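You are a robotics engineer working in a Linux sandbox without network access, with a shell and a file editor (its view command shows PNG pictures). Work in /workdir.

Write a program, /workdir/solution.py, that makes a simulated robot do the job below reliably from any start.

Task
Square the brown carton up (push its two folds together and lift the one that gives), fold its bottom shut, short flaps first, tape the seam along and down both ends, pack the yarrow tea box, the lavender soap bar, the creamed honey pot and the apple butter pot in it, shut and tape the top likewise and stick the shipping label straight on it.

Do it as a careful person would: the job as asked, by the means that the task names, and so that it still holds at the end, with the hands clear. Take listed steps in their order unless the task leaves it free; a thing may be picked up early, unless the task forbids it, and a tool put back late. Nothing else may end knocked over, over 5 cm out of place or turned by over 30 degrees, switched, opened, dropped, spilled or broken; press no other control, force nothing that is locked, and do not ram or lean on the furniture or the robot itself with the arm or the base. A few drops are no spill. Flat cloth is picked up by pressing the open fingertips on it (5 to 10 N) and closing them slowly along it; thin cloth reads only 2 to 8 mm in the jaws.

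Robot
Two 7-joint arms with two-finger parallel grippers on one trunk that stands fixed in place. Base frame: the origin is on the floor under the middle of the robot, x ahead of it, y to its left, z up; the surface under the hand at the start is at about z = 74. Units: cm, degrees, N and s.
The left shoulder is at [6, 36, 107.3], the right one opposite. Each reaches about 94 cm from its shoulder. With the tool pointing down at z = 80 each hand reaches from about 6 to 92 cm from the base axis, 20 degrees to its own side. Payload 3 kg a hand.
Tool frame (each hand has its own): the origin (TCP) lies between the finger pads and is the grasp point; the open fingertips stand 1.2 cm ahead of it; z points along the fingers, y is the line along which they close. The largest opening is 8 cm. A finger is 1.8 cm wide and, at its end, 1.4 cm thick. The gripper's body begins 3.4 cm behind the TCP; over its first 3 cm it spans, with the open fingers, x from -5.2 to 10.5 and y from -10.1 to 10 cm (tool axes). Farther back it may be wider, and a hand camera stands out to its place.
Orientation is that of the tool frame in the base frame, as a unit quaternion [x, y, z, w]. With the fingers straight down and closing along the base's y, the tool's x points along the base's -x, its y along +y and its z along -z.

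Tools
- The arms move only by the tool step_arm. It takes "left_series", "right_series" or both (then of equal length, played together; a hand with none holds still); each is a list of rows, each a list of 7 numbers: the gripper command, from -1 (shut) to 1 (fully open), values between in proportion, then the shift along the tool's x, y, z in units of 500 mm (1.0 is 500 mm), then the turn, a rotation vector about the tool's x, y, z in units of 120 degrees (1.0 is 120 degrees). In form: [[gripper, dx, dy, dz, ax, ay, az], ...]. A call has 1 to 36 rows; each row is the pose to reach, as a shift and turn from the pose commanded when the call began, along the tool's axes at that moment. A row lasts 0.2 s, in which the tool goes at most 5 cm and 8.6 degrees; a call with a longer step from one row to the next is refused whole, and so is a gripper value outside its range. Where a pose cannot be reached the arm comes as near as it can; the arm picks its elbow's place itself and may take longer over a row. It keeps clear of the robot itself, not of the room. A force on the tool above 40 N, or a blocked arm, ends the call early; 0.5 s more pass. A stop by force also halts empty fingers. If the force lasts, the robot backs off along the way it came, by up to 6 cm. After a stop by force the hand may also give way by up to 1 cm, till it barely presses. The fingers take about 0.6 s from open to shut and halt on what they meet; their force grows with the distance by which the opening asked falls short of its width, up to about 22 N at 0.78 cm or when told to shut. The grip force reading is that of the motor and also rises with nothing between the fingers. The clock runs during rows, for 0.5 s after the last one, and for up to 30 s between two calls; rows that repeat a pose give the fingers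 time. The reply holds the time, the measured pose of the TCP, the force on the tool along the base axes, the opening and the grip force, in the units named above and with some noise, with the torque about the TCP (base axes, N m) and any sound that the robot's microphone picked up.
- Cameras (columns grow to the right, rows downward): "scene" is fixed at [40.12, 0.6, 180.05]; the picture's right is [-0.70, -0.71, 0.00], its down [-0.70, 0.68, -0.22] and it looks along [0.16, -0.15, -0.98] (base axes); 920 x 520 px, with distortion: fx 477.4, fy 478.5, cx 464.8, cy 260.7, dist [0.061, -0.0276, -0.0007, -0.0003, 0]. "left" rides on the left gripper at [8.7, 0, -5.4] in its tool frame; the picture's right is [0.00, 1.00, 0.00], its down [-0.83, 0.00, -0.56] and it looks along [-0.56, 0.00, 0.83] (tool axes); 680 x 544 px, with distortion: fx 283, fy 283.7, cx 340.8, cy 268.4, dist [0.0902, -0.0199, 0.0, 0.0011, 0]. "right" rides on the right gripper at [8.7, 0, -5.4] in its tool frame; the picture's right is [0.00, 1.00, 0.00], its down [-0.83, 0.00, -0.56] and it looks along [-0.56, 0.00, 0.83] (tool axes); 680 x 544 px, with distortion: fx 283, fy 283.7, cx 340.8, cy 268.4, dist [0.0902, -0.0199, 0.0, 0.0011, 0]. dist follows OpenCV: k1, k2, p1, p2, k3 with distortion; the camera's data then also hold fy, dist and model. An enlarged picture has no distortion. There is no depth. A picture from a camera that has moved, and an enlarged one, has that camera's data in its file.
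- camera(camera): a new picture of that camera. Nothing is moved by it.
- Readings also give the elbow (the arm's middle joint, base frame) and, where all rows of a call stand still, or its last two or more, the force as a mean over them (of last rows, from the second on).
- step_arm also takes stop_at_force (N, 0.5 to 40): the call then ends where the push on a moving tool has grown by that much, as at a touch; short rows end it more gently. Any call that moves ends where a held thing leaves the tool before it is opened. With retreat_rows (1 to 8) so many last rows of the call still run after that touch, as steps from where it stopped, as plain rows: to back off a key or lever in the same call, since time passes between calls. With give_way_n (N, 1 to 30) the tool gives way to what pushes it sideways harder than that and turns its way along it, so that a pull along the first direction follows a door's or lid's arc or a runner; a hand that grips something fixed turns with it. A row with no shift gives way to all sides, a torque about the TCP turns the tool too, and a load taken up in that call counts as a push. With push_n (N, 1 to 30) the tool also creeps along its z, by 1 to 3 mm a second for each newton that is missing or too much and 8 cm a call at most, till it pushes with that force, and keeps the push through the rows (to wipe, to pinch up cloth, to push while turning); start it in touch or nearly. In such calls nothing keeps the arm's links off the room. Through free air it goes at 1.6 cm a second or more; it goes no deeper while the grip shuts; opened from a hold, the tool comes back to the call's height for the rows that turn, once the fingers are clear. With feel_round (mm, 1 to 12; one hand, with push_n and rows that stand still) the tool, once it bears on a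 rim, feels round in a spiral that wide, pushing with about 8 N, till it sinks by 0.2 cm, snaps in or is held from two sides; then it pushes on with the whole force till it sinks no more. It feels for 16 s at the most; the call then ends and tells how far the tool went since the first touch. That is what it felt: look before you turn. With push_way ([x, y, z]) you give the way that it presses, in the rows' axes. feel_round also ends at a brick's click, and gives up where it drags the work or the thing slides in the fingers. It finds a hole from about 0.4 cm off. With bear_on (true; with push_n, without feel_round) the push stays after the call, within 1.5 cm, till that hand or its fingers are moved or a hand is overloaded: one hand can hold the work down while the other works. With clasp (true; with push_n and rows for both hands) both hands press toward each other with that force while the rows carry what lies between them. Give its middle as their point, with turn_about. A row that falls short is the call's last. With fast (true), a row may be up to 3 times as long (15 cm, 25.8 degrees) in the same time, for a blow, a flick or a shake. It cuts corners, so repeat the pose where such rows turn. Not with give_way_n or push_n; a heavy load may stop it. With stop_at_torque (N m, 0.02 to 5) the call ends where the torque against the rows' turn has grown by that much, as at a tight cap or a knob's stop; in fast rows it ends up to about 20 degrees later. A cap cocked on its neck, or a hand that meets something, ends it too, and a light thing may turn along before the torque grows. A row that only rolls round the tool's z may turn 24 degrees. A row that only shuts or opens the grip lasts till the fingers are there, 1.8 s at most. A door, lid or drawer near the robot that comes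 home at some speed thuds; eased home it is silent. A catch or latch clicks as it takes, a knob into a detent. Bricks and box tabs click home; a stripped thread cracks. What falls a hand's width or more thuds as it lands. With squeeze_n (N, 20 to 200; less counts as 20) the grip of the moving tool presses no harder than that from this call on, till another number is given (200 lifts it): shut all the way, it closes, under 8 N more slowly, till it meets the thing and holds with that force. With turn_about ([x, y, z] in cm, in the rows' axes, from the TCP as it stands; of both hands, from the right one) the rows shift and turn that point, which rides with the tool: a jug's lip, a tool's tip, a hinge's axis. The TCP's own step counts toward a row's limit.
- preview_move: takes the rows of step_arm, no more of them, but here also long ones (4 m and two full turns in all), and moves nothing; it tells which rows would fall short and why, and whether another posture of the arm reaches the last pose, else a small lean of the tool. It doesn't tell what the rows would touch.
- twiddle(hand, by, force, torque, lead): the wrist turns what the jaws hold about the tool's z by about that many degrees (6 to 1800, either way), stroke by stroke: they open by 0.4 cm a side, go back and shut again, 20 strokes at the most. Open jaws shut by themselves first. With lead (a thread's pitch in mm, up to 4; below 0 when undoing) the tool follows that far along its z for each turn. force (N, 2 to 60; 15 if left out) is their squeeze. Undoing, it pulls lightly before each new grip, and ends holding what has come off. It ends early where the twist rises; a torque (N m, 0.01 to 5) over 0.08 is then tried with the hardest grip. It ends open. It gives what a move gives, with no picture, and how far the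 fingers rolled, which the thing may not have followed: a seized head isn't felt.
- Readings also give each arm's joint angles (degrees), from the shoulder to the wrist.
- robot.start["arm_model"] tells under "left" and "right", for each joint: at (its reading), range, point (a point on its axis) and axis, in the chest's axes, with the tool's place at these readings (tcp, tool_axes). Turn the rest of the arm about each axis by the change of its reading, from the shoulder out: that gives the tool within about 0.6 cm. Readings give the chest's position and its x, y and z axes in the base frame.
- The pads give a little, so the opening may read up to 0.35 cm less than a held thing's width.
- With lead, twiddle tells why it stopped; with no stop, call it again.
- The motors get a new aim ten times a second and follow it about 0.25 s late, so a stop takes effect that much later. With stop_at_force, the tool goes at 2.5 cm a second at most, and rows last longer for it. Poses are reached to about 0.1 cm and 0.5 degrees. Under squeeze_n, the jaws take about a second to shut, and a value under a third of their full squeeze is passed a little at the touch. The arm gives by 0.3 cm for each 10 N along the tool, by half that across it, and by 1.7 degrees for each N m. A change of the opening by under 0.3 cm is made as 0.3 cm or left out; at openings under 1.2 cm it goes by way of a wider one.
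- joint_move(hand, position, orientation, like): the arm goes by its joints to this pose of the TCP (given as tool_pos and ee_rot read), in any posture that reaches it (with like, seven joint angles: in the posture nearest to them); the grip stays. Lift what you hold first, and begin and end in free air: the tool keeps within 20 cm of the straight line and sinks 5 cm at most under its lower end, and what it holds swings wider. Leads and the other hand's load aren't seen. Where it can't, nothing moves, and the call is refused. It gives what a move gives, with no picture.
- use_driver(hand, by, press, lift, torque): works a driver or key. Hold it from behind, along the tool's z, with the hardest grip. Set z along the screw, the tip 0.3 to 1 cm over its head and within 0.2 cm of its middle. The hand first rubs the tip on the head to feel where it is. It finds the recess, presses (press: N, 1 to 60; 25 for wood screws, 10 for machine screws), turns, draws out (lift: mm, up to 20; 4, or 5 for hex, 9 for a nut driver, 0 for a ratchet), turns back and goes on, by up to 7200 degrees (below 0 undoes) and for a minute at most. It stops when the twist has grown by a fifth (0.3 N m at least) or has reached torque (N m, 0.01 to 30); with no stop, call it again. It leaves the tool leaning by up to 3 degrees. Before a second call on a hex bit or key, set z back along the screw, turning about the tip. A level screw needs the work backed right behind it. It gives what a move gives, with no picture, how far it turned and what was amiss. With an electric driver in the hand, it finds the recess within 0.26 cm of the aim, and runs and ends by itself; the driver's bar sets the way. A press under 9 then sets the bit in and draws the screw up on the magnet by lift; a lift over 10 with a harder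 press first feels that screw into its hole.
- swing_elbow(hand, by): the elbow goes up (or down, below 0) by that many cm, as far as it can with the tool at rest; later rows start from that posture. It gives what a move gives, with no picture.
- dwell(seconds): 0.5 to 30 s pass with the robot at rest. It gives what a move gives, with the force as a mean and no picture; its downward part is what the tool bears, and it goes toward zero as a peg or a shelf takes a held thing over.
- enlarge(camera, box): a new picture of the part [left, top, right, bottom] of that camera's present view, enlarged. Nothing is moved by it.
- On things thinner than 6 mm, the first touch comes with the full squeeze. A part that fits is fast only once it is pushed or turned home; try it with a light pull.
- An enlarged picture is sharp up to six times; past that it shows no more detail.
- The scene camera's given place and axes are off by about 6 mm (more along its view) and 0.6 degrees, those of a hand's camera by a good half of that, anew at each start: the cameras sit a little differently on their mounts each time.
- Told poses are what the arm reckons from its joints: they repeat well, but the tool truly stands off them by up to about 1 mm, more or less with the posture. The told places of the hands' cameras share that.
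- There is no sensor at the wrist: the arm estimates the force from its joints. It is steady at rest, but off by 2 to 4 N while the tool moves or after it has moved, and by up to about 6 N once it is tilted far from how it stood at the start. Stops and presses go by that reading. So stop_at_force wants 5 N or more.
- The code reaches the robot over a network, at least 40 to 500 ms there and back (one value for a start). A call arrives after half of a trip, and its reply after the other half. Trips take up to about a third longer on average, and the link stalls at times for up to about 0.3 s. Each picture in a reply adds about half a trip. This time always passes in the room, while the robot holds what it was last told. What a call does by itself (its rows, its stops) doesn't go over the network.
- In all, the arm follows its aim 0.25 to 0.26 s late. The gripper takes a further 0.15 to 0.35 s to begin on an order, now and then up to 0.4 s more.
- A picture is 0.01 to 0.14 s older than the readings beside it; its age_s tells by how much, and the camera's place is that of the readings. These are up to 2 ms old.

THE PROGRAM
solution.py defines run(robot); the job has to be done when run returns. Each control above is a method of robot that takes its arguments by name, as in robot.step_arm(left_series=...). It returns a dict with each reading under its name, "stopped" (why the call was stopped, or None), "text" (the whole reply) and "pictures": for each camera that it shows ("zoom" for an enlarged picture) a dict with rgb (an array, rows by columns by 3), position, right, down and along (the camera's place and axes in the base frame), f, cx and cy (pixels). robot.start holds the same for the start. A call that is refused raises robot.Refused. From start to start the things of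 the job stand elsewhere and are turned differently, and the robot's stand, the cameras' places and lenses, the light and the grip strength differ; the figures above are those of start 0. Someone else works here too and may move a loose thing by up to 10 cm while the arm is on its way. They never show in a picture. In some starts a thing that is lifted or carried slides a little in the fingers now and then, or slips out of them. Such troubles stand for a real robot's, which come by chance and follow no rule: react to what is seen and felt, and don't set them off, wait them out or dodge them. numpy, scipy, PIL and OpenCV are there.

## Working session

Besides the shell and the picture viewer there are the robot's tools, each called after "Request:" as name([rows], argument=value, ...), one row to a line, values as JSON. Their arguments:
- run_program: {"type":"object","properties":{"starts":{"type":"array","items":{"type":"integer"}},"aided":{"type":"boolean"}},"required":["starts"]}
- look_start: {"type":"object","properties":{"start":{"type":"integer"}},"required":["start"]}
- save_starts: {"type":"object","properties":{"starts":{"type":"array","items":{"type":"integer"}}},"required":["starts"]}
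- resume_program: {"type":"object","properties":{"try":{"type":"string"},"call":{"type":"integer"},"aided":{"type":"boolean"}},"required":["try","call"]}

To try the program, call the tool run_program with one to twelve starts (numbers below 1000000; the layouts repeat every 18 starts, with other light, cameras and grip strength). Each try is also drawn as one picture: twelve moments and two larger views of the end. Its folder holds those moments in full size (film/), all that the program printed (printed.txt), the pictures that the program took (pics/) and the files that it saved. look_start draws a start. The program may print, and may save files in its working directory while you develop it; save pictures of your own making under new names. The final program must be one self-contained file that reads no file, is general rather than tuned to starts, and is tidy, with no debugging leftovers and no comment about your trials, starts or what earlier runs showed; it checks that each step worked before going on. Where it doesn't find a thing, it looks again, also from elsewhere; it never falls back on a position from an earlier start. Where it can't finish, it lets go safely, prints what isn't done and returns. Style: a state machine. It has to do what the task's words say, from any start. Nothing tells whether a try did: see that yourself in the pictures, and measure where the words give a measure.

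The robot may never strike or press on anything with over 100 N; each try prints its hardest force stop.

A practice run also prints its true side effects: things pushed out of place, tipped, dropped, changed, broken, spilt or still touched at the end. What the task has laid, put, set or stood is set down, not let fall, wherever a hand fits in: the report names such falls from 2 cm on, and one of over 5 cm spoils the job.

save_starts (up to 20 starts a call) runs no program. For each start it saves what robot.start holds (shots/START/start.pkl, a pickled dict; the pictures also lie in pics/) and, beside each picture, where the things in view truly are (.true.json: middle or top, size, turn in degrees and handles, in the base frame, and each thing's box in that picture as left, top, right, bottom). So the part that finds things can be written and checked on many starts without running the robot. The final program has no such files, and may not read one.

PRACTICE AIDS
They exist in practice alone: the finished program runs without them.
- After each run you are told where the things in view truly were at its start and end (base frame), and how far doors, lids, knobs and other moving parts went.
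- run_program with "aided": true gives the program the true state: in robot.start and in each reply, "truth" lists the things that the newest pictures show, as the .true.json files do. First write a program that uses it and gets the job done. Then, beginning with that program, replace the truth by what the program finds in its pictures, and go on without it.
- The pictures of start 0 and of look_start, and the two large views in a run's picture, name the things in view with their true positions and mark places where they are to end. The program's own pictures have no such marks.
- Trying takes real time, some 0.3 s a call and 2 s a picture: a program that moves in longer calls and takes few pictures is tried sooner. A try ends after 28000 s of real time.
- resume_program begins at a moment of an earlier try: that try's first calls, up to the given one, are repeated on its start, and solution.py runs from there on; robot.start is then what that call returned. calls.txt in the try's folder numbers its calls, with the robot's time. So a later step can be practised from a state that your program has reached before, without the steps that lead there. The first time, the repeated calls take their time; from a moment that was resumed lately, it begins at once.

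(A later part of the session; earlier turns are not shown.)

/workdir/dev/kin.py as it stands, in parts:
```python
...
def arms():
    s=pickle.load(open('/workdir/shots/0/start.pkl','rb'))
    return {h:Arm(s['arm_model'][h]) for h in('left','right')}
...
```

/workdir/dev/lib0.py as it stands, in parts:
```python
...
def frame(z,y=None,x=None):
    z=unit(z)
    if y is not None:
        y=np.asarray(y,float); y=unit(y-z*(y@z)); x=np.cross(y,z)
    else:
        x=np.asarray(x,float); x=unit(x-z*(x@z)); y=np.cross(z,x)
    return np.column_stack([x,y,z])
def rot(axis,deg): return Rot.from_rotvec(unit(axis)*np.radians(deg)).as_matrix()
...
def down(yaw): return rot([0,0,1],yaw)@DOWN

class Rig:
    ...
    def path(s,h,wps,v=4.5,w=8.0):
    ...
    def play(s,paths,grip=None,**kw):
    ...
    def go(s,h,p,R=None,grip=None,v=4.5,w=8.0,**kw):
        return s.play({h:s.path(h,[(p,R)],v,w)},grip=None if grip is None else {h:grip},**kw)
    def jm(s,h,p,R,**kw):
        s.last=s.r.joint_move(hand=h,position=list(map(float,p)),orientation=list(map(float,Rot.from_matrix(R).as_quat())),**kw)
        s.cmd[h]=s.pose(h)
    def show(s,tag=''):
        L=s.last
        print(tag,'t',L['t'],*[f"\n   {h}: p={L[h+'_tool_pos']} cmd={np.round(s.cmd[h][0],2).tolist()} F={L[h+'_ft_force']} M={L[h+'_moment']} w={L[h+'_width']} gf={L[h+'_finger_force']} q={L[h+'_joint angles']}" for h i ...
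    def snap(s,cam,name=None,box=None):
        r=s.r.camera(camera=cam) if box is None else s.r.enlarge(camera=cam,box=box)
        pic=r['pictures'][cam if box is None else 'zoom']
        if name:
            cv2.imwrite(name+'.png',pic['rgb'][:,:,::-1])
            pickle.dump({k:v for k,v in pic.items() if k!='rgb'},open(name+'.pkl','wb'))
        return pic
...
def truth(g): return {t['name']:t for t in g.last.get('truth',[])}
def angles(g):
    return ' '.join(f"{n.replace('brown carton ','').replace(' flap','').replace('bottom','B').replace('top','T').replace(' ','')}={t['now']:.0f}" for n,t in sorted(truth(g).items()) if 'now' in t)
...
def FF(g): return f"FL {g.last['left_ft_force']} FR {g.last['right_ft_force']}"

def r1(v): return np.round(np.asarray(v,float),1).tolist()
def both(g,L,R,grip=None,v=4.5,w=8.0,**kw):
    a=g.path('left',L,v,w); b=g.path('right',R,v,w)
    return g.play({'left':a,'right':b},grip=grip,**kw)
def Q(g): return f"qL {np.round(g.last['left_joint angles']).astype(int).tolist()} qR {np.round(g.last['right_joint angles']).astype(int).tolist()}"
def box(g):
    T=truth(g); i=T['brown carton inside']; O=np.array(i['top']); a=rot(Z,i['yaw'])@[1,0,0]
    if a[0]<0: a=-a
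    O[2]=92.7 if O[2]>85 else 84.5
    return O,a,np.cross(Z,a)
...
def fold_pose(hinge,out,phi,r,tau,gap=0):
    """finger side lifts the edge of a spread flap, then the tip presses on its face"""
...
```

View /tmp/m.png

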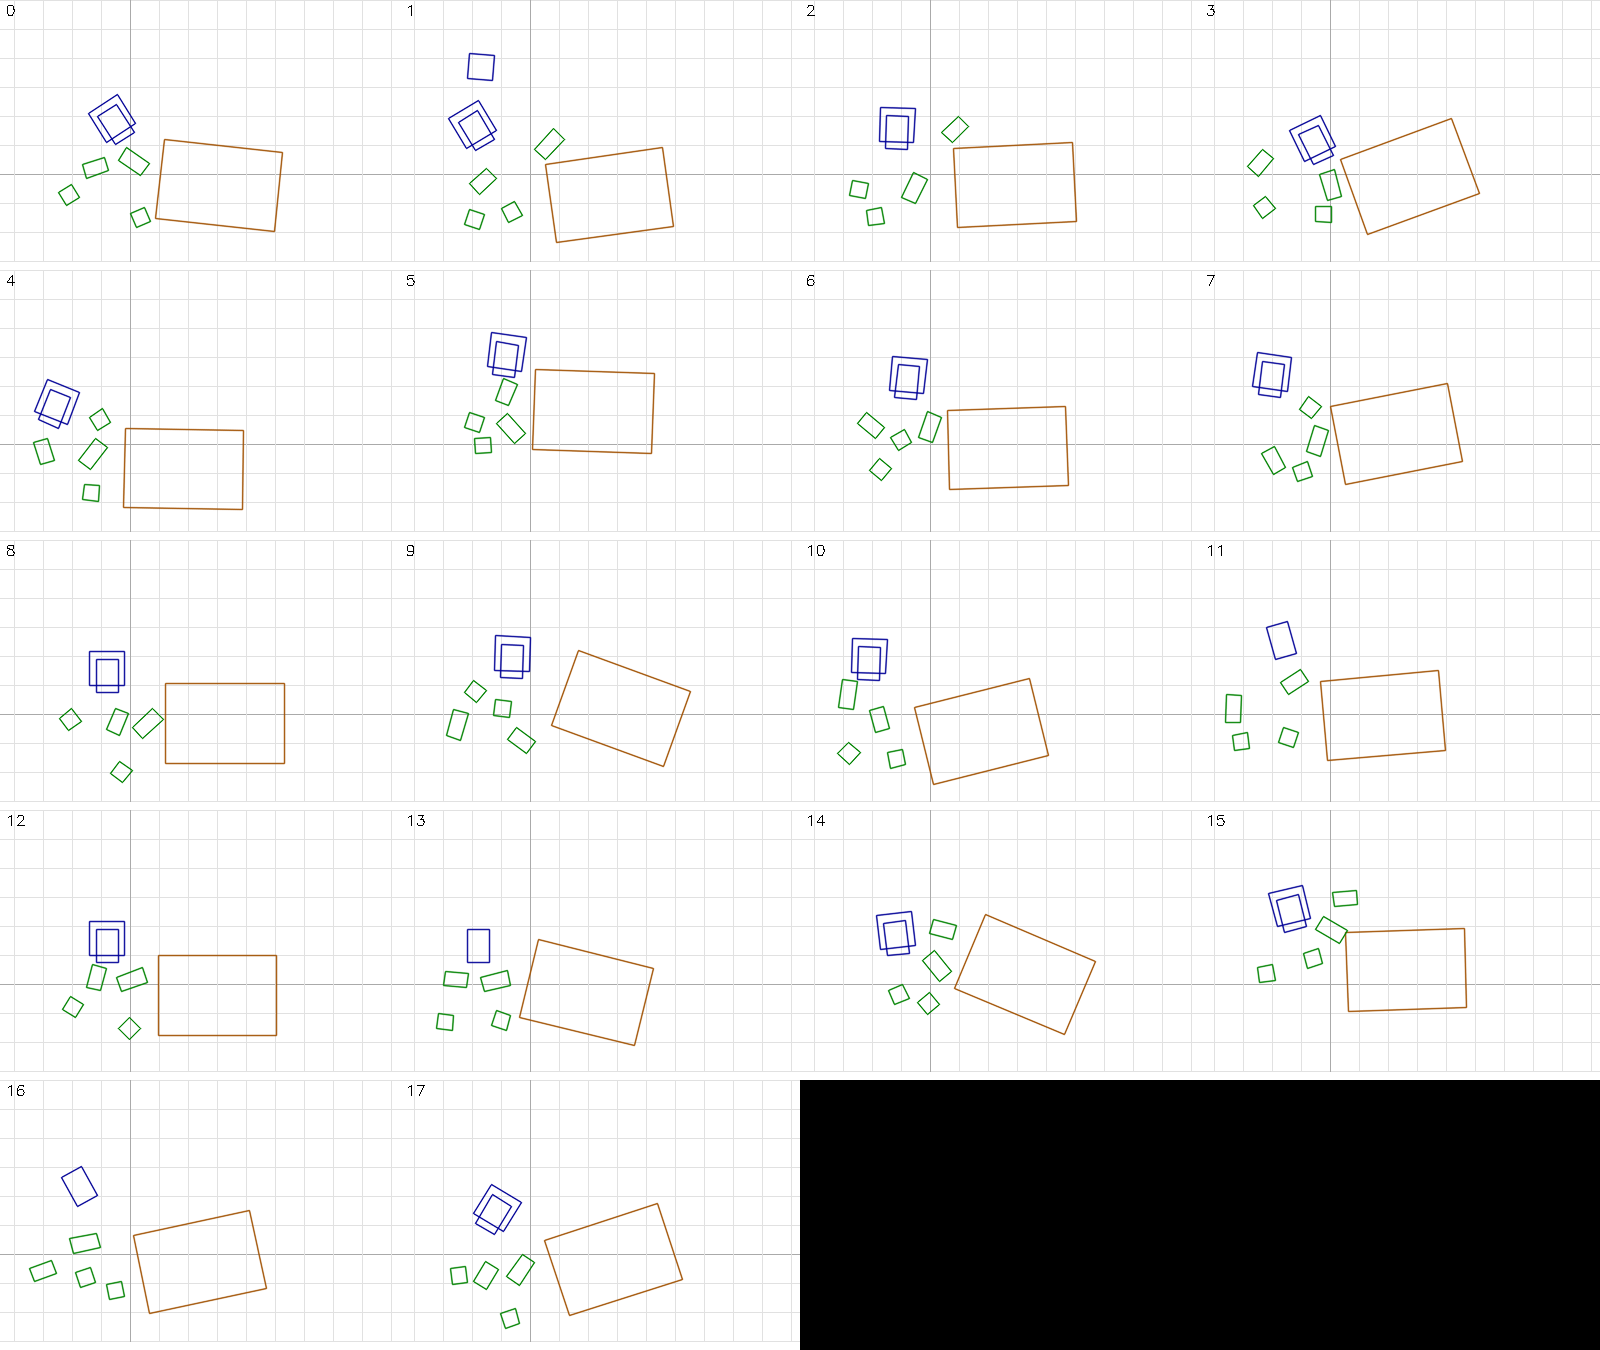

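```bash
cd /workdir; cat >> dev/lib0.py <<'E'

UG=-3.7
ROLLER=np.array([-(14.2-UG),-3.4,0])
def gun_pose(P,a,lean):
    """TCP pose that puts the roller's middle at P; travel is toward -a"""
    b=np.cross(Z,a); R=rot(-b,lean)@frame(b,x=Z)
    return np.asarray(P,float)-R@ROLLER,R
E
cat > dev/t1.py <<'E'
import sys; sys.path.insert(0,'/workdir/dev')
from lib0 import *; from kin import *
A=arms(); rng=np.random.default_rng(0)
def margin(arm,q): return np.degrees(np.minimum(q-arm.lim[:,0],arm.lim[:,1]-q).min())
def sols(arm,p,R,n=30):
    out=[]
    for i in range(n):
        q=rng.uniform(arm.lim[:,0]*.7,arm.lim[:,1]*.7); q[3]=rng.uniform(1,2.6)
        q,e,r=arm.ik(p,R,q,100)
        if e<.1 and r<.5: out.append(q)
    return out
if __name__=='__main__':
  for O,yaw in (((57.3,-18.8,93),0),((62,-18.8,84.7),0),((62,-18.8,84.7),20),((62,-10,84.7),-20)):
    O=np.array(O,float); a=rot(Z,yaw)@[1,0,0]
    wps=[(13.5,-5,0),(13.5,1.1,0),(6,1.1,15),(0,1.1,25),(-12.4,1.1,50),(-13.5,0,60),(-13.5,-5,60),(-13.5,-5,30)]
    P=[gun_pose(O+s*a+h*Z,a,l) for s,h,l in wps]
    res=[]
    for q in sols(A['right'],*P[0]):
        qs=[q]; ok=True
        for p,R in P[1:]:
            q,e,r=A['right'].ik(p,R,q,80); ok&=e<.2; qs.append(q)
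        if ok: res.append((min(margin(A['right'],q) for q in qs),qs))
    res.sort(key=lambda t:-t[0]); print(O,yaw,len(res))
    for m,qs in res[:3]:
        print(' m',round(m),*[np.round(np.degrees(qs[i])).astype(int).tolist() for i in (0,3,6)],'elbow',r1(A['right'].fk(qs[0],True)[2][3]),r1(A['right'].fk(qs[6],True)[2][3]))
E
python dev/t1.py
```

```text
[ 57.3 -18.8  93. ] 0 0
[ 62.  -18.8  84.7] 0 11
 m 9 [-30, 63, 44, 75, 55, 72, 58] [-62, 29, 62, 128, 72, 72, 16] [-75, 24, 64, 162, 73, 71, -48] elbow [35.5, -46.6, 116.4] [17.2, -49.5, 134.8]
 m 9 [-23, 58, 31, 74, 66, 78, 56] [-43, 19, 41, 127, 79, 82, 14] [-52, 14, 44, 162, 79, 82, -50] elbow [35.8, -43.9, 118.0] [18.6, -43.1, 136.6]
 m 9 [9, 55, -19, 74, 102, 101, 54] [20, 17, -26, 127, 91, 99, 13] [22, 11, -28, 161, 85, 96, -52] elbow [36.4, -33.7, 118.9] [19.9, -34.6, 136.8]
[ 62.  -18.8  84.7] 20 5
 m 24 [1, 75, -2, 37, 85, 109, 67] [1, 26, -9, 110, 73, 110, 15] [-5, 20, -14, 143, 54, 104, -49] elbow [38.7, -35.5, 107.7] [24.2, -39.5, 134.2]
 m 24 [2, 75, -4, 37, 86, 109, 67] [4, 26, -11, 110, 73, 111, 15] [-2, 20, -17, 143, 55, 105, -49] elbow [38.6, -35.4, 107.7] [24.3, -39.0, 134.2]
 m 23 [-8, 76, 23, 38, 61, 102, 68] [-28, 28, 25, 111, 64, 100, 19] [-40, 20, 20, 144, 49, 96, -43] elbow [38.6, -37.1, 107.7] [21.9, -45.5, 134.2]
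[ 62.  -10.   84.7] -20 5
 m 15 [-42, 62, 62, 96, 67, 40, 44] [-64, 56, 87, 133, 98, 25, -9] [-46, 42, 70, 157, 132, 56, -81] elbow [33.0, -50.6, 118.5] [27.8, -47.3, 128.8]
 m 14 [141, -59, -123, 96, 72, 44, 42] [118, -43, -97, 133, 102, 36, -7] [141, -32, -114, 158, 134, 64, -74] elbow [33.1, -49.2, 119.9] [25.8, -42.5, 132.4]
 m 13 [-38, 57, 55, 96, 75, 45, 41] [-61, 38, 80, 134, 104, 41, -5] [-35, 27, 63, 158, 136, 67, -71] elbow [33.1, -48.5, 120.6] [24.6, -40.0, 133.9]
```

```bash
cd /workdir; cat > solution.py <<'E'
import sys; sys.path.insert(0,'/workdir/dev')
from lib0 import *
def run(robot):
    g=Rig(robot)
    def rep(tag):
        T=truth(g); t=T.get('brown carton inside',{}); print(tag,FF(g),' '.join(w for w in angles(g).split() if 'B=' in w or 'leftw' in w),t.get('top'),t.get('yaw'))
    O,a,b=box(g)
    def pair(fl,fr,ph,v=1.6):
        return g.play({'left':g.path('left',[fl(p) for p in ph],v),'right':g.path('right',[fr(p) for p in ph],v)})
    up=lambda P,d:(P[0]+d*Z,P[1])
    tau=lambda p:np.interp(p,[-60,30,80],[10,15,30])
    fl=lambda p,gap=0:fold_pose(O+8.7*b,b,p,6.5,tau(p),gap); fr=lambda p,gap=0:fold_pose(O-8.7*b,-b,p,6.5,tau(p),gap)
    g.jm('right',*up(fr(-55,1.5),10),like=[10,0,0,130,0,50,-60]); g.jm('left',*up(fl(-55,1.5),10),like=[0,20,-30,90,0,70,-60])
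    both(g,[fl(-55,1.5)],[fr(-55,1.5)],v=2)
    pair(fl,fr,np.arange(-55,-9,9))
    L=[];R=[]; b0=b; O0=O
    for y in np.linspace(0,54,12):
        b=rot(Z,y)@b0; O=O0+np.array([3,0,0])*y/54; L.append(fl(-10)); R.append(fr(-10))
    both(g,L,R); rep('turned'); a=np.cross(b,Z); print(Q(g))
    pair(fl,fr,np.arange(0,91,10),v=1); rep(90); print(Q(g))
    pair(fl,fr,np.arange(80,19,-10))
    both(g,[up(fl(20),10)],[up(fr(20),10)]); g.last=robot.camera(camera='scene'); rep('rest')
    g.jm('right',[58,-58,105],down(10),like=[-17,10,-22,114,4,56,-52])
    O,a,b=box(g)
    R=frame(-Z+np.tan(np.radians(20))*a,y=b); tip=O+0.35*Z-9*a; P=tip+0.35*Z-1.2*R[:,2]
    g.jm('left',P+12*Z,R,like=[10,30,-40,100,20,60,0]); print(Q(g))
    g.go('left',P+6*Z,R,grip=0.5)
    g.go('left',P+0.5*Z,R,v=1); rep('pressed')
    g.go('left',P-0.4*Z,R,v=0.3); rep('pressed'); g.show()
    g.last=robot.camera(camera='right'); G=truth(g)['red tape gun']
    c=np.array(G['centre']); A=rot(Z,G['yaw']); R=down(G['yaw'])
    H=c+A@[UG,-1.7,0]
    g.go('right',H+[0,0,8],R,grip=0.1); g.go('right',H,R,v=2)
    g.go('right',H,R,grip=-1); g.go('right',H+25*Z,R,v=2)
    p,R=gun_pose(O+16*a-25*b+5*Z,a,0)
    g.jm('right',p,R,like=[0,60,-10,60,85,100,60]); print(Q(g),truth(g).get('red tape gun'))
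    g.snap('scene','s1'); g.snap('right','r1'); g.snap('left','l1')
E
```

```text
(no output)
```

Request:
resume_program(try="runs/023_start11", call=88, aided=true)

```text
start 11: the program crashed; ended at 230 s after 9 calls; force stops 0; side effects: none; picture: runs/026_start11/film.png
truly, at the start (base frame, cm): brown carton middle [58.7, -9.7, 74.2], turned -85.0 degrees; yarrow tea box middle [61.8, 33.3, 75.8], turned 178.0 degrees; brown carton inside top [54.3, -10.1, 82.8], turned -85.0 degrees; lavender soap bar middle [71.1, 12.4, 75.3], turned 124.0 degrees; creamed honey pot middle [52.0, 14.6, 76.0], turned 72.0 degrees; apple butter pot middle [50.4, 30.9, 76.0], turned 98.0 degrees; shipping label middle [85.3, 16.8, 81.5], turned -74.0 degrees; brown carton back wall middle [60.1, -26.7, 75.2], turned to 178.0 degrees (shut 90.0, open 0.0); brown carton left wall middle [58.4, -6.2, 74.9], turned to 2.0 degrees (shut 90.0, open 0.0); brown carton back top flap middle [69.4, -25.9, 75.2], turned to 0.0 degrees (shut 90.0, open 0.0); brown carton front top flap middle [68.1, -9.0, 74.2], turned to 0.0 degrees (shut 90.0, open 0.0); brown carton back bottom flap middle [50.7, -27.4, 75.2], turned to 0.0 degrees (shut 90.0, open 0.0); brown carton left top flap middle [67.4, -5.5, 74.9], turned to 0.0 degrees (shut 90.0, open 0.0); brown carton right wall middle [60.4, -30.2, 74.5], turned to 2.0 degrees (shut 90.0, open 0.0); brown carton front bottom flap middle [49.4, -10.5, 74.2], turned to 0.0 degrees (shut 90.0, open 0.0); brown carton left bottom flap middle [49.5, -7.0, 74.9], turned to 0.0 degrees (shut 90.0, open 0.0)
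truly, at the end (base frame, cm): brown carton middle [53.9, -11.9, 87.6], turned -160.0 degrees; yarrow tea box middle [61.8, 33.3, 75.8], turned 178.0 degrees; brown carton inside top [56.9, -20.0, 92.1], turned -160.0 degrees; lavender soap bar middle [71.1, 12.4, 75.3], turned 124.0 degrees; creamed honey pot middle [52.0, 14.6, 76.0], turned 72.0 degrees; apple butter pot middle [50.4, 30.9, 76.0], turned 98.0 degrees; shipping label middle [85.3, 16.8, 81.5], turned -74.0 degrees; brown carton front bottom flap middle [54.8, -14.2, 96.3], turned to 34.8 degrees (shut 90.0, open 0.0); brown carton back bottom flap middle [58.5, -26.0, 96.2], turned to 35.3 degrees (shut 90.0, open 0.0); brown carton left bottom flap middle [64.0, -17.2, 91.6], turned to 99.1 degrees (shut 90.0, open 0.0); brown carton back wall middle [59.3, -28.4, 87.6], turned to 92.3 degrees (shut 90.0, open 0.0); brown carton right bottom flap middle [49.3, -23.0, 91.8], turned to 96.5 degrees (shut 90.0, open 0.0); brown carton left wall middle [68.1, -15.9, 87.6], turned to 87.7 degrees (shut 90.0, open 0.0); brown carton right wall middle [45.2, -24.4, 87.6], turned to 87.7 degrees (shut 90.0, open 0.0); brown carton front top flap middle [53.9, -11.9, 78.3], turned to 0.9 degrees (shut 90.0, open 0.0); brown carton back top flap middle [59.3, -28.3, 78.3], turned to 0.8 degrees (shut 90.0, open 0.0)
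truly, parts that move: brown carton back wall turns from 90 (shut) to 0 (open) degrees: 178 at the start, 90.3 to 178 on the way, 92.3 at the end; brown carton left wall turns from 90 (shut) to 0 (open) degrees: 2 at the start, 2 to 89.7 on the way, 87.7 at the end; brown carton back top flap turns from 90 (shut) to 0 (open) degrees: 0 at the start, 0 to 0.8 on the way, 0.8 at the end; brown carton front top flap turns from 90 (shut) to 0 (open) degrees: 0 at the start, 0 to 0.9 on the way, 0.9 at the end; brown carton back bottom flap turns from 90 (shut) to 0 (open) degrees: 0 at the start, -54.1 to 88.5 on the way, 35.3 at the end; brown carton left top flap turns from 90 (shut) to 0 (open) degrees: 0 at the start, 0 to 0 on the way, -0 at the end; brown carton right wall turns from 90 (shut) to 0 (open) degrees: 2 at the start, 2 to 89.7 on the way, 87.7 at the end; brown carton front bottom flap turns from 90 (shut) to 0 (open) degrees: 0 at the start, -54 to 87.6 on the way, 34.8 at the end
turned FL [-1.7, 1.4, 1.7] FR [-0.2, -0.5, -0.4] backB=-10 frontB=-10 leftB=99 leftwall=88 rightB=96 [56.9, -20.1, 92.1] -160.0
qL [44, 20, -4, 105, 11, 44, -37] qR [4, 13, -1, 112, 14, 60, -115]
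90 FL [0.0, 4.3, 6.3] FR [1.2, -2.8, 4.1] backB=88 frontB=88 leftB=99 leftwall=88 rightB=96 [56.9, -20.0, 92.1] -160.0
qL [38, 33, 7, 100, 25, 22, -48] qR [3, 17, 5, 116, 33, 59, -123]
Traceback (most recent call last):
  File "solution.py", line 22, in run
    both(g,[up(fl(20),10)],[up(fr(20),10)]); g.last=robot.camera(camera='scene'); rep('rest')
                                                                                  ~~~^^^^^^^^
  File "solution.py", line 6, in rep
    T=truth(g); t=T.get('brown carton inside',{}); print(tag,FF(g),' '.join(w for w in angles(g).split() if 'B=' in w or 'leftw' in w),t.get('top'),t.get('yaw'))
                                                             ~~^^^
  File "/workdir/dev/lib0.py", line 89, in FF
    def FF(g): return f"FL {g.last['left_ft_force']} FR {g.last['right_ft_force']}"
                            ~~~~~~^^^^^^^^^^^^^^^^^
KeyError: 'left_ft_force'
```

```bash
cd /workdir; cat >> dev/lib0.py <<'E'
def see(g,cam):
    r=g.r.camera(camera=cam); g.last=dict(g.last); g.last['truth']=r.get('truth',[]); return r['pictures'][cam]
def rep(g,tag):
    T=truth(g); t=T.get('brown carton inside',{}); G=T.get('red tape gun',{})
    print(tag,FF(g),' '.join(w for w in angles(g).split() if 'B=' in w or 'leftw' in w),t.get('top'),t.get('yaw'),G.get('centre'),G.get('yaw'),G.get('tilt'),[n for n in T if 'tape' in n and 'gun' not in n] or '')
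E
cat > solution.py <<'E'
import sys; sys.path.insert(0,'/workdir/dev')
from lib0 import *
def run(robot):
    g=Rig(robot); see(g,'scene')
    g.jm('right',[58,-58,105],down(10),like=[-17,10,-22,114,4,56,-52])
    O,a,b=box(g)
    R=frame(-Z+np.tan(np.radians(20))*a,y=b); tip=O+0.35*Z-9*a; P=tip+0.35*Z-1.2*R[:,2]
    g.jm('left',P+12*Z,R,like=[10,30,-40,100,20,60,0]); print(Q(g))
    g.go('left',P+7*Z,R,grip=0.8)
    g.go('left',P+0.5*Z,R,v=1); rep(g,'pressed')
    g.go('left',P-0.4*Z,R,v=0.3); rep(g,'pressed'); g.show()
    see(g,'right'); G=truth(g)['red tape gun']
    c=np.array(G['centre']); A=rot(Z,G['yaw']); R=down(G['yaw'])
    H=c+A@[UG,-1.7,0]
    g.go('right',H+[0,0,8],R,grip=0.1); g.go('right',H,R,v=2)
    g.go('right',H,R,grip=-1); g.go('right',H+25*Z,R,v=2)
    p,R=gun_pose(O+16*a-25*b+5*Z,a,0)
    g.jm('right',p,R,like=[0,60,-10,60,85,100,60]); print(Q(g),truth(g).get('red tape gun'))
    g.snap('scene','s1'); g.snap('right','r1'); g.snap('left','l1')
E
tail -1 runs/026_start11/calls.txt
```

```text
97 229.9 s camera
```

Request:
resume_program(try="runs/026_start11", call=96, aided=true)

```text
start 11: the program crashed; ended at 245 s after 7 calls; force stops 1, the hardest at 40 N; side effects: order carton front bottom is still touched; order carton back bottom is still touched; picture: runs/027_start11/film.png
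truly, at the start (base frame, cm): brown carton middle [58.7, -9.7, 74.2], turned -85.0 degrees; yarrow tea box middle [61.8, 33.3, 75.8], turned 178.0 degrees; brown carton inside top [54.3, -10.1, 82.8], turned -85.0 degrees; lavender soap bar middle [71.1, 12.4, 75.3], turned 124.0 degrees; creamed honey pot middle [52.0, 14.6, 76.0], turned 72.0 degrees; apple butter pot middle [50.4, 30.9, 76.0], turned 98.0 degrees; shipping label middle [85.3, 16.8, 81.5], turned -74.0 degrees; brown carton back wall middle [60.1, -26.7, 75.2], turned to 178.0 degrees (shut 90.0, open 0.0); brown carton left wall middle [58.4, -6.2, 74.9], turned to 2.0 degrees (shut 90.0, open 0.0); brown carton back top flap middle [69.4, -25.9, 75.2], turned to 0.0 degrees (shut 90.0, open 0.0); brown carton front top flap middle [68.1, -9.0, 74.2], turned to 0.0 degrees (shut 90.0, open 0.0); brown carton back bottom flap middle [50.7, -27.4, 75.2], turned to 0.0 degrees (shut 90.0, open 0.0); brown carton left top flap middle [67.4, -5.5, 74.9], turned to 0.0 degrees (shut 90.0, open 0.0); brown carton right wall middle [60.4, -30.2, 74.5], turned to 2.0 degrees (shut 90.0, open 0.0); brown carton front bottom flap middle [49.4, -10.5, 74.2], turned to 0.0 degrees (shut 90.0, open 0.0); brown carton left bottom flap middle [49.5, -7.0, 74.9], turned to 0.0 degrees (shut 90.0, open 0.0)
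truly, at the end (base frame, cm): brown carton middle [55.1, -15.8, 87.6], turned -158.0 degrees; brown carton inside top [58.3, -23.9, 92.0], turned -158.0 degrees; lavender soap bar middle [71.1, 12.4, 75.3], turned 124.0 degrees; brown carton right bottom flap middle [50.7, -27.1, 91.8], turned to 96.4 degrees (shut 90.0, open 0.0); brown carton right wall middle [46.7, -28.5, 87.6], turned to 87.7 degrees (shut 90.0, open 0.0); brown carton front bottom flap middle [56.4, -19.1, 95.2], turned to 54.3 degrees (shut 90.0, open 0.0); brown carton back bottom flap middle [59.6, -29.0, 95.1], turned to 54.0 degrees (shut 90.0, open 0.0); brown carton right top flap middle [46.7, -28.4, 78.6], turned to -0.0 degrees (shut 90.0, open 0.0); brown carton back wall middle [60.9, -32.2, 87.5], turned to 92.3 degrees (shut 90.0, open 0.0); brown carton left bottom flap middle [65.3, -20.9, 91.6], turned to 98.8 degrees (shut 90.0, open 0.0); brown carton front top flap middle [55.0, -15.5, 78.3], turned to -3.6 degrees (shut 90.0, open 0.0); brown carton back top flap middle [60.6, -31.4, 78.2], turned to 10.3 degrees (shut 90.0, open 0.0); brown carton left wall middle [69.3, -19.5, 87.6], turned to 87.7 degrees (shut 90.0, open 0.0); brown carton left top flap middle [69.3, -19.4, 78.6], turned to -0.0 degrees (shut 90.0, open 0.0); red tape gun middle [65.4, -54.6, 76.9], turned 10.0 degrees
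truly, parts that move: brown carton back wall turns from 90 (shut) to 0 (open) degrees: 178 at the start, 90.3 to 178 on the way, 92.3 at the end; brown carton left wall turns from 90 (shut) to 0 (open) degrees: 2 at the start, 2 to 89.7 on the way, 87.7 at the end; brown carton back top flap turns from 90 (shut) to 0 (open) degrees: 0 at the start, 0 to 10.3 on the way, 10.3 at the end; brown carton front top flap turns from 90 (shut) to 0 (open) degrees: 0 at the start, -3.6 to 0.9 on the way, -3.6 at the end; brown carton back bottom flap turns from 90 (shut) to 0 (open) degrees: 0 at the start, -54.1 to 88.5 on the way, 54 at the end; brown carton left top flap turns from 90 (shut) to 0 (open) degrees: 0 at the start, 0 to 0 on the way, -0 at the end; brown carton right wall turns from 90 (shut) to 0 (open) degrees: 2 at the start, 2 to 89.7 on the way, 87.7 at the end; brown carton front bottom flap turns from 90 (shut) to 0 (open) degrees: 0 at the start, -54 to 87.6 on the way, 54.3 at the end
qL [80, 34, -28, 78, -4, 66, 78] qR [-7, 4, -16, 117, 1, 59, -34]
STOPPED stopped in row 5 (left hand): the force on the tool passed its limit at 40 N (the readings are from after the stop); the commanded pose is now the measured one
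pressed FL [-0.6, 0.4, 1.8] FR [0.6, -1.4, 1.9] backB=36 frontB=35 leftB=99 leftwall=88 rightB=96 [57.7, -22.5, 92.1] -158.0 None None None 
pressed FL [-2.4, 3.5, 17.5] FR [0.5, -1.0, 0.0] backB=54 frontB=54 leftB=99 rightB=96 [58.3, -23.9, 92.0] -158.0 None None None 
 t 244.8 
   left: p=[48.07, -23.3, 94.96] cmd=[48.06, -23.22, 94.13] F=[-2.4, 3.5, 17.5] M=[-0.34, 0.21, -0.28] w=7.16 gf=0.0 q=[79.1, 39.1, -26.4, 86.9, -3.5, 52.0, 80.9] 
   right: p=[57.96, -57.99, 105.05] cmd=[57.99, -58.03, 105.03] F=[0.5, -1.0, 0.0] M=[-0.11, -0.03, 0.06] w=7.99 gf=0.1 q=[-7.4, 4.1, -15.8, 116.7, 1.3, 59.2, -33.8]
Traceback (most recent call last):
  File "solution.py", line 12, in run
    see(g,'right'); G=truth(g)['red tape gun']
                      ~~~~~~~~^^^^^^^^^^^^^^^^
KeyError: 'red tape gun'
```

```bash
cd /workdir; tail -10 runs/026_start11/calls.txt | tr '\n' ';'; cat > solution.py <<'E'
import sys; sys.path.insert(0,'/workdir/dev')
from lib0 import *
def run(robot):
    g=Rig(robot); O,a,b=box(g)
    def pair(fl,fr,ph,v=1.6):
        return g.play({'left':g.path('left',[fl(p) for p in ph],v),'right':g.path('right',[fr(p) for p in ph],v)})
    up=lambda P,d:(P[0]+d*Z,P[1])
    tau=lambda p:np.interp(p,[-60,30,80],[10,15,30])
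    fl=lambda p,gap=0:fold_pose(O+8.7*b,b,p,6.5,tau(p),gap); fr=lambda p,gap=0:fold_pose(O-8.7*b,-b,p,6.5,tau(p),gap)
    pair(fl,fr,[92]); rep(g,92); robot.dwell(seconds=15)
    pair(fl,fr,np.arange(80,29,-10))
    both(g,[up(fl(30),10)],[up(fr(30),10)]); rep(g,'rest')
    g.jm('right',[58,-58,105],down(10),like=[-17,10,-22,114,4,56,-52]); see(g,'scene')
    O,a,b=box(g)
    R=frame(-Z+np.tan(np.radians(20))*a,y=b); tip=O+0.35*Z-9*a; P=tip+0.35*Z-1.2*R[:,2]
    g.jm('left',P+12*Z,R,like=[10,30,-40,100,20,60,0]); print(Q(g))
    g.go('left',P+5*Z,R,grip=1); rep(g,'above')
    g.go('left',P+0.5*Z,R,v=1); rep(g,'pressed')
    g.go('left',P-0.4*Z,R,v=0.3); rep(g,'pressed'); g.show()
    g.go('right',[66,-58,105],down(10))
    see(g,'right'); G=truth(g)['red tape gun']
    c=np.array(G['centre']); A=rot(Z,G['yaw']); R=down(G['yaw'])
    H=c+A@[UG,-1.7,0]
    g.go('right',H+[0,0,8],R,grip=0.1); g.go('right',H,R,v=2)
    g.go('right',H,R,grip=-1); g.go('right',H+25*Z,R,v=2)
    p,R=gun_pose(O+16*a-25*b+5*Z,a,0)
    g.jm('right',p,R,like=[0,60,-10,60,85,100,60]); print(Q(g),truth(g).get('red tape gun'))
    g.snap('scene','s1'); g.snap('right','r1'); g.snap('left','l1')
E
```

```text
88 208.8 s step_arm;89 211.5 s joint_move;90 215.0 s joint_move;91 217.1 s step_arm;92 219.0 s step_arm;93 222.1 s step_arm;94 226.3 s step_arm;95 228.4 s step_arm;96 229.7 s step_arm;97 229.9 s camera;
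```

Request:
resume_program(try="runs/026_start11", call=94, aided=true)

```text
start 11: the program crashed; ended at 269 s after 17 calls; force stops 0; side effects: order carton back bottom is still touched; order carton front bottom is still touched; order gun is still touched; picture: runs/028_start11/film.png
truly, at the start (base frame, cm): brown carton middle [58.7, -9.7, 74.2], turned -85.0 degrees; yarrow tea box middle [61.8, 33.3, 75.8], turned 178.0 degrees; brown carton inside top [54.3, -10.1, 82.8], turned -85.0 degrees; lavender soap bar middle [71.1, 12.4, 75.3], turned 124.0 degrees; creamed honey pot middle [52.0, 14.6, 76.0], turned 72.0 degrees; apple butter pot middle [50.4, 30.9, 76.0], turned 98.0 degrees; shipping label middle [85.3, 16.8, 81.5], turned -74.0 degrees; brown carton back wall middle [60.1, -26.7, 75.2], turned to 178.0 degrees (shut 90.0, open 0.0); brown carton left wall middle [58.4, -6.2, 74.9], turned to 2.0 degrees (shut 90.0, open 0.0); brown carton back top flap middle [69.4, -25.9, 75.2], turned to 0.0 degrees (shut 90.0, open 0.0); brown carton front top flap middle [68.1, -9.0, 74.2], turned to 0.0 degrees (shut 90.0, open 0.0); brown carton back bottom flap middle [50.7, -27.4, 75.2], turned to 0.0 degrees (shut 90.0, open 0.0); brown carton left top flap middle [67.4, -5.5, 74.9], turned to 0.0 degrees (shut 90.0, open 0.0); brown carton right wall middle [60.4, -30.2, 74.5], turned to 2.0 degrees (shut 90.0, open 0.0); brown carton front bottom flap middle [49.4, -10.5, 74.2], turned to 0.0 degrees (shut 90.0, open 0.0); brown carton left bottom flap middle [49.5, -7.0, 74.9], turned to 0.0 degrees (shut 90.0, open 0.0)
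truly, at the end (base frame, cm): brown carton middle [50.4, -13.0, 87.6], turned -160.0 degrees; brown carton inside top [53.5, -21.1, 92.1], turned -160.0 degrees; lavender soap bar middle [71.1, 12.4, 75.3], turned 124.0 degrees; brown carton right bottom flap middle [45.8, -24.1, 91.8], turned to 96.5 degrees (shut 90.0, open 0.0); red tape gun middle [65.3, -54.4, 101.9], turned 10.0 degrees; brown carton right wall middle [41.7, -25.5, 87.6], turned to 87.7 degrees (shut 90.0, open 0.0); brown carton back bottom flap middle [54.4, -25.4, 93.0], turned to 86.1 degrees (shut 90.0, open 0.0); brown carton front bottom flap middle [51.9, -17.0, 93.0], turned to 86.2 degrees (shut 90.0, open 0.0); brown carton back wall middle [55.9, -29.5, 87.6], turned to 92.3 degrees (shut 90.0, open 0.0); brown carton right top flap middle [41.7, -25.5, 78.6], turned to -0.0 degrees (shut 90.0, open 0.0); brown carton left bottom flap middle [60.5, -18.3, 91.6], turned to 99.1 degrees (shut 90.0, open 0.0); brown carton back top flap middle [55.9, -29.4, 78.3], turned to 0.7 degrees (shut 90.0, open 0.0); brown carton left wall middle [64.6, -17.0, 87.6], turned to 87.7 degrees (shut 90.0, open 0.0); brown carton left top flap middle [64.6, -17.0, 78.7], turned to -0.0 degrees (shut 90.0, open 0.0)
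truly, parts that move: brown carton back wall turns from 90 (shut) to 0 (open) degrees: 178 at the start, 90.3 to 178 on the way, 92.3 at the end; brown carton left wall turns from 90 (shut) to 0 (open) degrees: 2 at the start, 2 to 89.7 on the way, 87.7 at the end; brown carton back top flap turns from 90 (shut) to 0 (open) degrees: 0 at the start, 0 to 0.9 on the way, 0.7 at the end; brown carton front top flap turns from 90 (shut) to 0 (open) degrees: 0 at the start, 0 to 1.3 on the way, 1.1 at the end; brown carton back bottom flap turns from 90 (shut) to 0 (open) degrees: 0 at the start, -54.1 to 90.4 on the way, 86.1 at the end; brown carton left top flap turns from 90 (shut) to 0 (open) degrees: 0 at the start, 0 to 0 on the way, -0 at the end; brown carton right wall turns from 90 (shut) to 0 (open) degrees: 2 at the start, 2 to 89.7 on the way, 87.7 at the end; brown carton front bottom flap turns from 90 (shut) to 0 (open) degrees: 0 at the start, -54 to 90.5 on the way, 86.2 at the end
92 FL [1.5, 5.0, 8.5] FR [4.9, -0.4, 7.6] backB=90 frontB=90 leftB=99 leftwall=88 rightB=96 [53.6, -21.1, 92.1] -160.0 None None None 
rest FL [-1.0, 0.4, 0.1] FR [-0.1, 0.5, -1.2] backB=47 frontB=47 leftB=99 leftwall=88 rightB=96 [53.5, -21.1, 92.1] -160.0 None None None 
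qL [84, 32, -30, 80, -5, 67, 81] qR [-10, 4, -13, 117, 1, 59, -34]
above FL [-1.2, 1.8, 1.5] FR [-1.6, 0.2, 0.0] backB=47 frontB=47 leftB=99 leftwall=88 rightB=96 [53.5, -21.1, 92.1] -160.0 [65.4, -54.6, 76.9] 10.0 0 
pressed FL [-0.9, 3.0, 10.6] FR [-0.9, 0.5, 0.2] backB=76 frontB=76 leftB=99 leftwall=88 rightB=96 [53.5, -21.1, 92.1] -160.0 [65.4, -54.6, 76.9] 10.0 0 
pressed FL [-1.8, 2.9, 12.8] FR [-1.0, 0.6, 0.3] backB=85 frontB=85 leftB=99 leftwall=88 rightB=96 [53.5, -21.1, 92.1] -160.0 [65.4, -54.6, 76.9] 10.0 0 
 t 257.4 
   left: p=[44.53, -24.47, 94.73] cmd=[44.66, -24.32, 94.13] F=[-1.8, 2.9, 12.8] M=[-0.34, 0.09, -0.16] w=7.94 gf=0.0 q=[82.7, 38.5, -26.8, 87.8, -3.9, 53.7, 83.9] 
   right: p=[57.98, -57.99, 105.03] cmd=[57.98, -58.06, 105.04] F=[-1.0, 0.6, 0.3] M=[-0.25, -0.12, 0.06] w=7.99 gf=0.1 q=[-10.1, 4.1, -13.0, 116.7, 0.9, 59.3, -33.5]
Traceback (most recent call last):
  File "solution.py", line 27, in run
    g.jm('right',p,R,like=[0,60,-10,60,85,100,60]); print(Q(g),truth(g).get('red tape gun'))
    ~~~~^^^^^^^^^^^^^^^^^^^^^^^^^^^^^^^^^^^^^^^^^^
  File "/workdir/dev/lib0.py", line 55, in jm
    s.last=s.r.joint_move(hand=h,position=list(map(float,p)),orientation=list(map(float,Rot.from_matrix(R).as_quat())),**kw)
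           ~~~~~~~~~~~~~~^^^^^^^^^^^^^^^^^^^^^^^^^^^^^^^^^^^^^^^^^^^^^^^^^^^^^^^^^^^^^^^^^^^^^^^^^^^^^^^^^^^^^^^^^^^^^^^^^^^
Refused: it found no way there; nothing moved
```

```bash
cd /workdir; tail -3 runs/028_start11/calls.txt | tr '\n' ';'; cat > solution.py <<'E'
import sys; sys.path.insert(0,'/workdir/dev')
from lib0 import *
def run(robot):
    g=Rig(robot); g.grip['right']=-1; see(g,'scene')
    O,a,b=box(g); T=O+0.35*Z
    g.go('left',g.cmd['left'][0]-1.1*Z,v=0.3); rep(g,'pressed')
    p,R=gun_pose(T+10*a-15*b+8*Z,a,0)
    g.jm('right',p,R,like=[0,50,-10,70,85,100,60]); print(Q(g)); rep(g,'there')
    g.go('right',*gun_pose(T+16*a+3*Z,a,0)); g.go('right',*gun_pose(T+15*a-5*Z,a,0),v=2); print(Q(g)); rep(g,'ready')
    g.snap('scene','s1'); g.snap('right','r1'); g.snap('left','l1')
    for s in (14,13.6,13.3,13.0,12.7,12.4):
        g.go('right',*gun_pose(T+s*a-5*Z,a,0),v=.3); rep(g,s)
    print(g.last['text'])
    g.snap('scene','s2'); g.snap('right','r2')
E
```

```text
108 263.5 s step_arm;109 265.3 s step_arm;110 268.6 s step_arm;
```

Request:
resume_program(try="runs/028_start11", call=110, aided=true)

```text
start 11: the program ran to its end; ended at 286 s after 16 calls; force stops 1, the hardest at 55 N; side effects: order carton back bottom is still touched; order carton front bottom is still touched; order gun is still touched; picture: runs/029_start11/film.png
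truly, at the start (base frame, cm): brown carton middle [58.7, -9.7, 74.2], turned -85.0 degrees; yarrow tea box middle [61.8, 33.3, 75.8], turned 178.0 degrees; brown carton inside top [54.3, -10.1, 82.8], turned -85.0 degrees; lavender soap bar middle [71.1, 12.4, 75.3], turned 124.0 degrees; creamed honey pot middle [52.0, 14.6, 76.0], turned 72.0 degrees; apple butter pot middle [50.4, 30.9, 76.0], turned 98.0 degrees; shipping label middle [85.3, 16.8, 81.5], turned -74.0 degrees; brown carton back wall middle [60.1, -26.7, 75.2], turned to 178.0 degrees (shut 90.0, open 0.0); brown carton left wall middle [58.4, -6.2, 74.9], turned to 2.0 degrees (shut 90.0, open 0.0); brown carton back top flap middle [69.4, -25.9, 75.2], turned to 0.0 degrees (shut 90.0, open 0.0); brown carton front top flap middle [68.1, -9.0, 74.2], turned to 0.0 degrees (shut 90.0, open 0.0); brown carton back bottom flap middle [50.7, -27.4, 75.2], turned to 0.0 degrees (shut 90.0, open 0.0); brown carton left top flap middle [67.4, -5.5, 74.9], turned to 0.0 degrees (shut 90.0, open 0.0); brown carton right wall middle [60.4, -30.2, 74.5], turned to 2.0 degrees (shut 90.0, open 0.0); brown carton front bottom flap middle [49.4, -10.5, 74.2], turned to 0.0 degrees (shut 90.0, open 0.0); brown carton left bottom flap middle [49.5, -7.0, 74.9], turned to 0.0 degrees (shut 90.0, open 0.0)
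truly, at the end (base frame, cm): brown carton middle [50.4, -13.0, 87.8], turned -159.0 degrees; yarrow tea box middle [61.8, 33.3, 75.8], turned 178.0 degrees; brown carton inside top [53.4, -21.2, 92.2], turned -159.0 degrees; creamed honey pot middle [52.0, 14.6, 76.0], turned 72.0 degrees; apple butter pot middle [50.4, 30.9, 76.0], turned 98.0 degrees; shipping label middle [85.3, 16.8, 81.5], turned -74.0 degrees; brown carton right bottom flap middle [45.8, -24.2, 91.9], turned to 96.5 degrees (shut 90.0, open 0.0); red tape gun middle [70.2, -14.7, 102.7], turned 20.0 degrees; brown carton right wall middle [41.7, -25.6, 87.6], turned to 87.7 degrees (shut 90.0, open 0.0); brown carton back bottom flap middle [54.3, -25.5, 93.2], turned to 85.8 degrees (shut 90.0, open 0.0); brown carton front bottom flap middle [51.8, -17.1, 93.2], turned to 85.7 degrees (shut 90.0, open 0.0); brown carton back wall middle [55.9, -29.5, 87.8], turned to 92.3 degrees (shut 90.0, open 0.0); brown carton right top flap middle [41.9, -25.5, 78.6], turned to -0.0 degrees (shut 90.0, open 0.0); brown carton left bottom flap middle [60.5, -18.3, 91.9], turned to 99.0 degrees (shut 90.0, open 0.0); brown carton left wall middle [64.6, -17.0, 87.9], turned to 87.7 degrees (shut 90.0, open 0.0); brown carton back top flap middle [56.0, -29.4, 78.4], turned to 1.3 degrees (shut 90.0, open 0.0)
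truly, parts that move: brown carton back wall turns from 90 (shut) to 0 (open) degrees: 178 at the start, 92.2 to 178 on the way, 92.3 at the end; brown carton left wall turns from 90 (shut) to 0 (open) degrees: 2 at the start, 2 to 87.8 on the way, 87.7 at the end; brown carton back top flap turns from 90 (shut) to 0 (open) degrees: 0 at the start, -0.3 to 1.4 on the way, 1.3 at the end; brown carton front top flap turns from 90 (shut) to 0 (open) degrees: 0 at the start, 0 to 2.1 on the way, 2.1 at the end; brown carton back bottom flap turns from 90 (shut) to 0 (open) degrees: 0 at the start, 0 to 90.4 on the way, 85.8 at the end; brown carton left top flap turns from 90 (shut) to 0 (open) degrees: 0 at the start, 0 to 0 on the way, -0 at the end; brown carton right wall turns from 90 (shut) to 0 (open) degrees: 2 at the start, 2 to 87.8 on the way, 87.7 at the end; brown carton front bottom flap turns from 90 (shut) to 0 (open) degrees: 0 at the start, 0 to 90.5 on the way, 85.7 at the end
4] FR [0.6, 0.6, -3.7] backB=90 frontB=90 leftwall=88 rightB=96 [53.5, -21.2, 92.1] -160.0 [65.3, -54.5, 101.9] 10.0 0 
qL [82, 39, -27, 88, -4, 53, 84] qR [-20, 43, 10, 64, 73, 120, 71]
there FL [-1.9, 2.0, 23.3] FR [2.0, 0.8, -5.2] backB=90 frontB=90 leftwall=88 rightB=96 [53.5, -21.2, 92.1] -160.0 [72.9, -29.9, 115.3] 49.0 90 
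STOPPED stopped in row 5 (left hand): the force on the tool passed its limit at 55 N (the readings are from after the stop) (hand on the other arm); the commanded pose is now the measured one
qL [82, 38, -27, 88, -4, 53, 84] qR [-8, 44, 10, 77, 74, 104, 59]
ready FL [-4.7, 1.8, 10.6] FR [0.1, 1.2, -4.3] backB=89 frontB=89 leftwall=88 rightB=96 [53.5, -21.0, 92.1] -160.0 [72.7, -14.3, 103.8] -169.0 90 
14 FL [-0.8, 4.3, 8.2] FR [0.8, 1.4, -5.2] backB=86 frontB=86 leftB=99 leftwall=88 rightB=96 [53.6, -21.1, 92.1] -159.0 [71.5, -14.2, 102.6] 58.0 90 
13.6 FL [-0.7, 4.1, 8.2] FR [0.7, 1.6, -4.5] backB=86 frontB=86 leftB=99 leftwall=88 rightB=96 [53.6, -21.1, 92.1] -159.0 [71.1, -14.4, 102.7] 59.0 90 
13.3 FL [-0.7, 4.0, 8.3] FR [1.0, 0.9, -6.0] backB=86 frontB=86 leftB=99 leftwall=88 rightB=96 [53.6, -21.1, 92.1] -159.0 [70.8, -14.5, 102.6] 65.0 90 
13.0 FL [-1.2, 4.2, 8.4] FR [0.0, 2.3, -6.1] backB=86 frontB=86 leftB=99 leftwall=88 rightB=96 [53.5, -21.1, 92.2] -159.0 [70.6, -14.6, 102.6] 28.0 90 
12.7 FL [-2.9, 3.7, 9.2] FR [3.5, 3.4, -4.6] backB=86 frontB=86 leftB=99 leftwall=88 rightB=96 [53.5, -21.1, 92.2] -159.0 [70.4, -14.6, 102.6] 20.0 90 
12.4 FL [-4.0, 3.6, 8.6] FR [4.3, 3.7, -3.5] backB=86 frontB=86 leftB=99 leftwall=88 rightB=96 [53.4, -21.2, 92.2] -159.0 [70.2, -14.7, 102.7] 20.0 90 
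t: 285.3
left_tool_pos: [44.45, -24.51, 94.67]
left_ee_rot: [-0.173, 0.97, 0.029, 0.168]
left_ft_force: [-4.0, 3.6, 8.6]
left_moment: [-0.35, -0.17, -0.18]
left_width: 7.99
left_finger_force: 0.0
left_joint angles: [82.6, 38.6, -26.7, 87.7, -4.0, 53.9, 84.1]
left_elbow: [12.9, 11.2, 127.39]
right_tool_pos: [68.44, -15.39, 106.29]
right_ee_rot: [0.398, 0.585, 0.411, -0.575]
right_ft_force: [4.3, 3.7, -3.5]
right_moment: [0.49, -0.87, 0.51]
right_width: 2.2
right_finger_force: 37.2
right_joint angles: [-8.6, 40.1, 10.2, 84.8, 72.6, 103.5, 53.2]
right_elbow: [32.5, -38.51, 126.21]
right joints allow a turn about the tool's z of: [60.0, -260.0]
chest position: [0.01, 0.02, 107.3]
chest axes: [[1.0, 0.0, 0.0], [0.0, 1.0, -0.0001], [0.0, 0.0001, 1.0]]
heard: rip
hardest press of base, trunk or arm so far: 43 N
stops so far: 1, the hardest at 55 N
```

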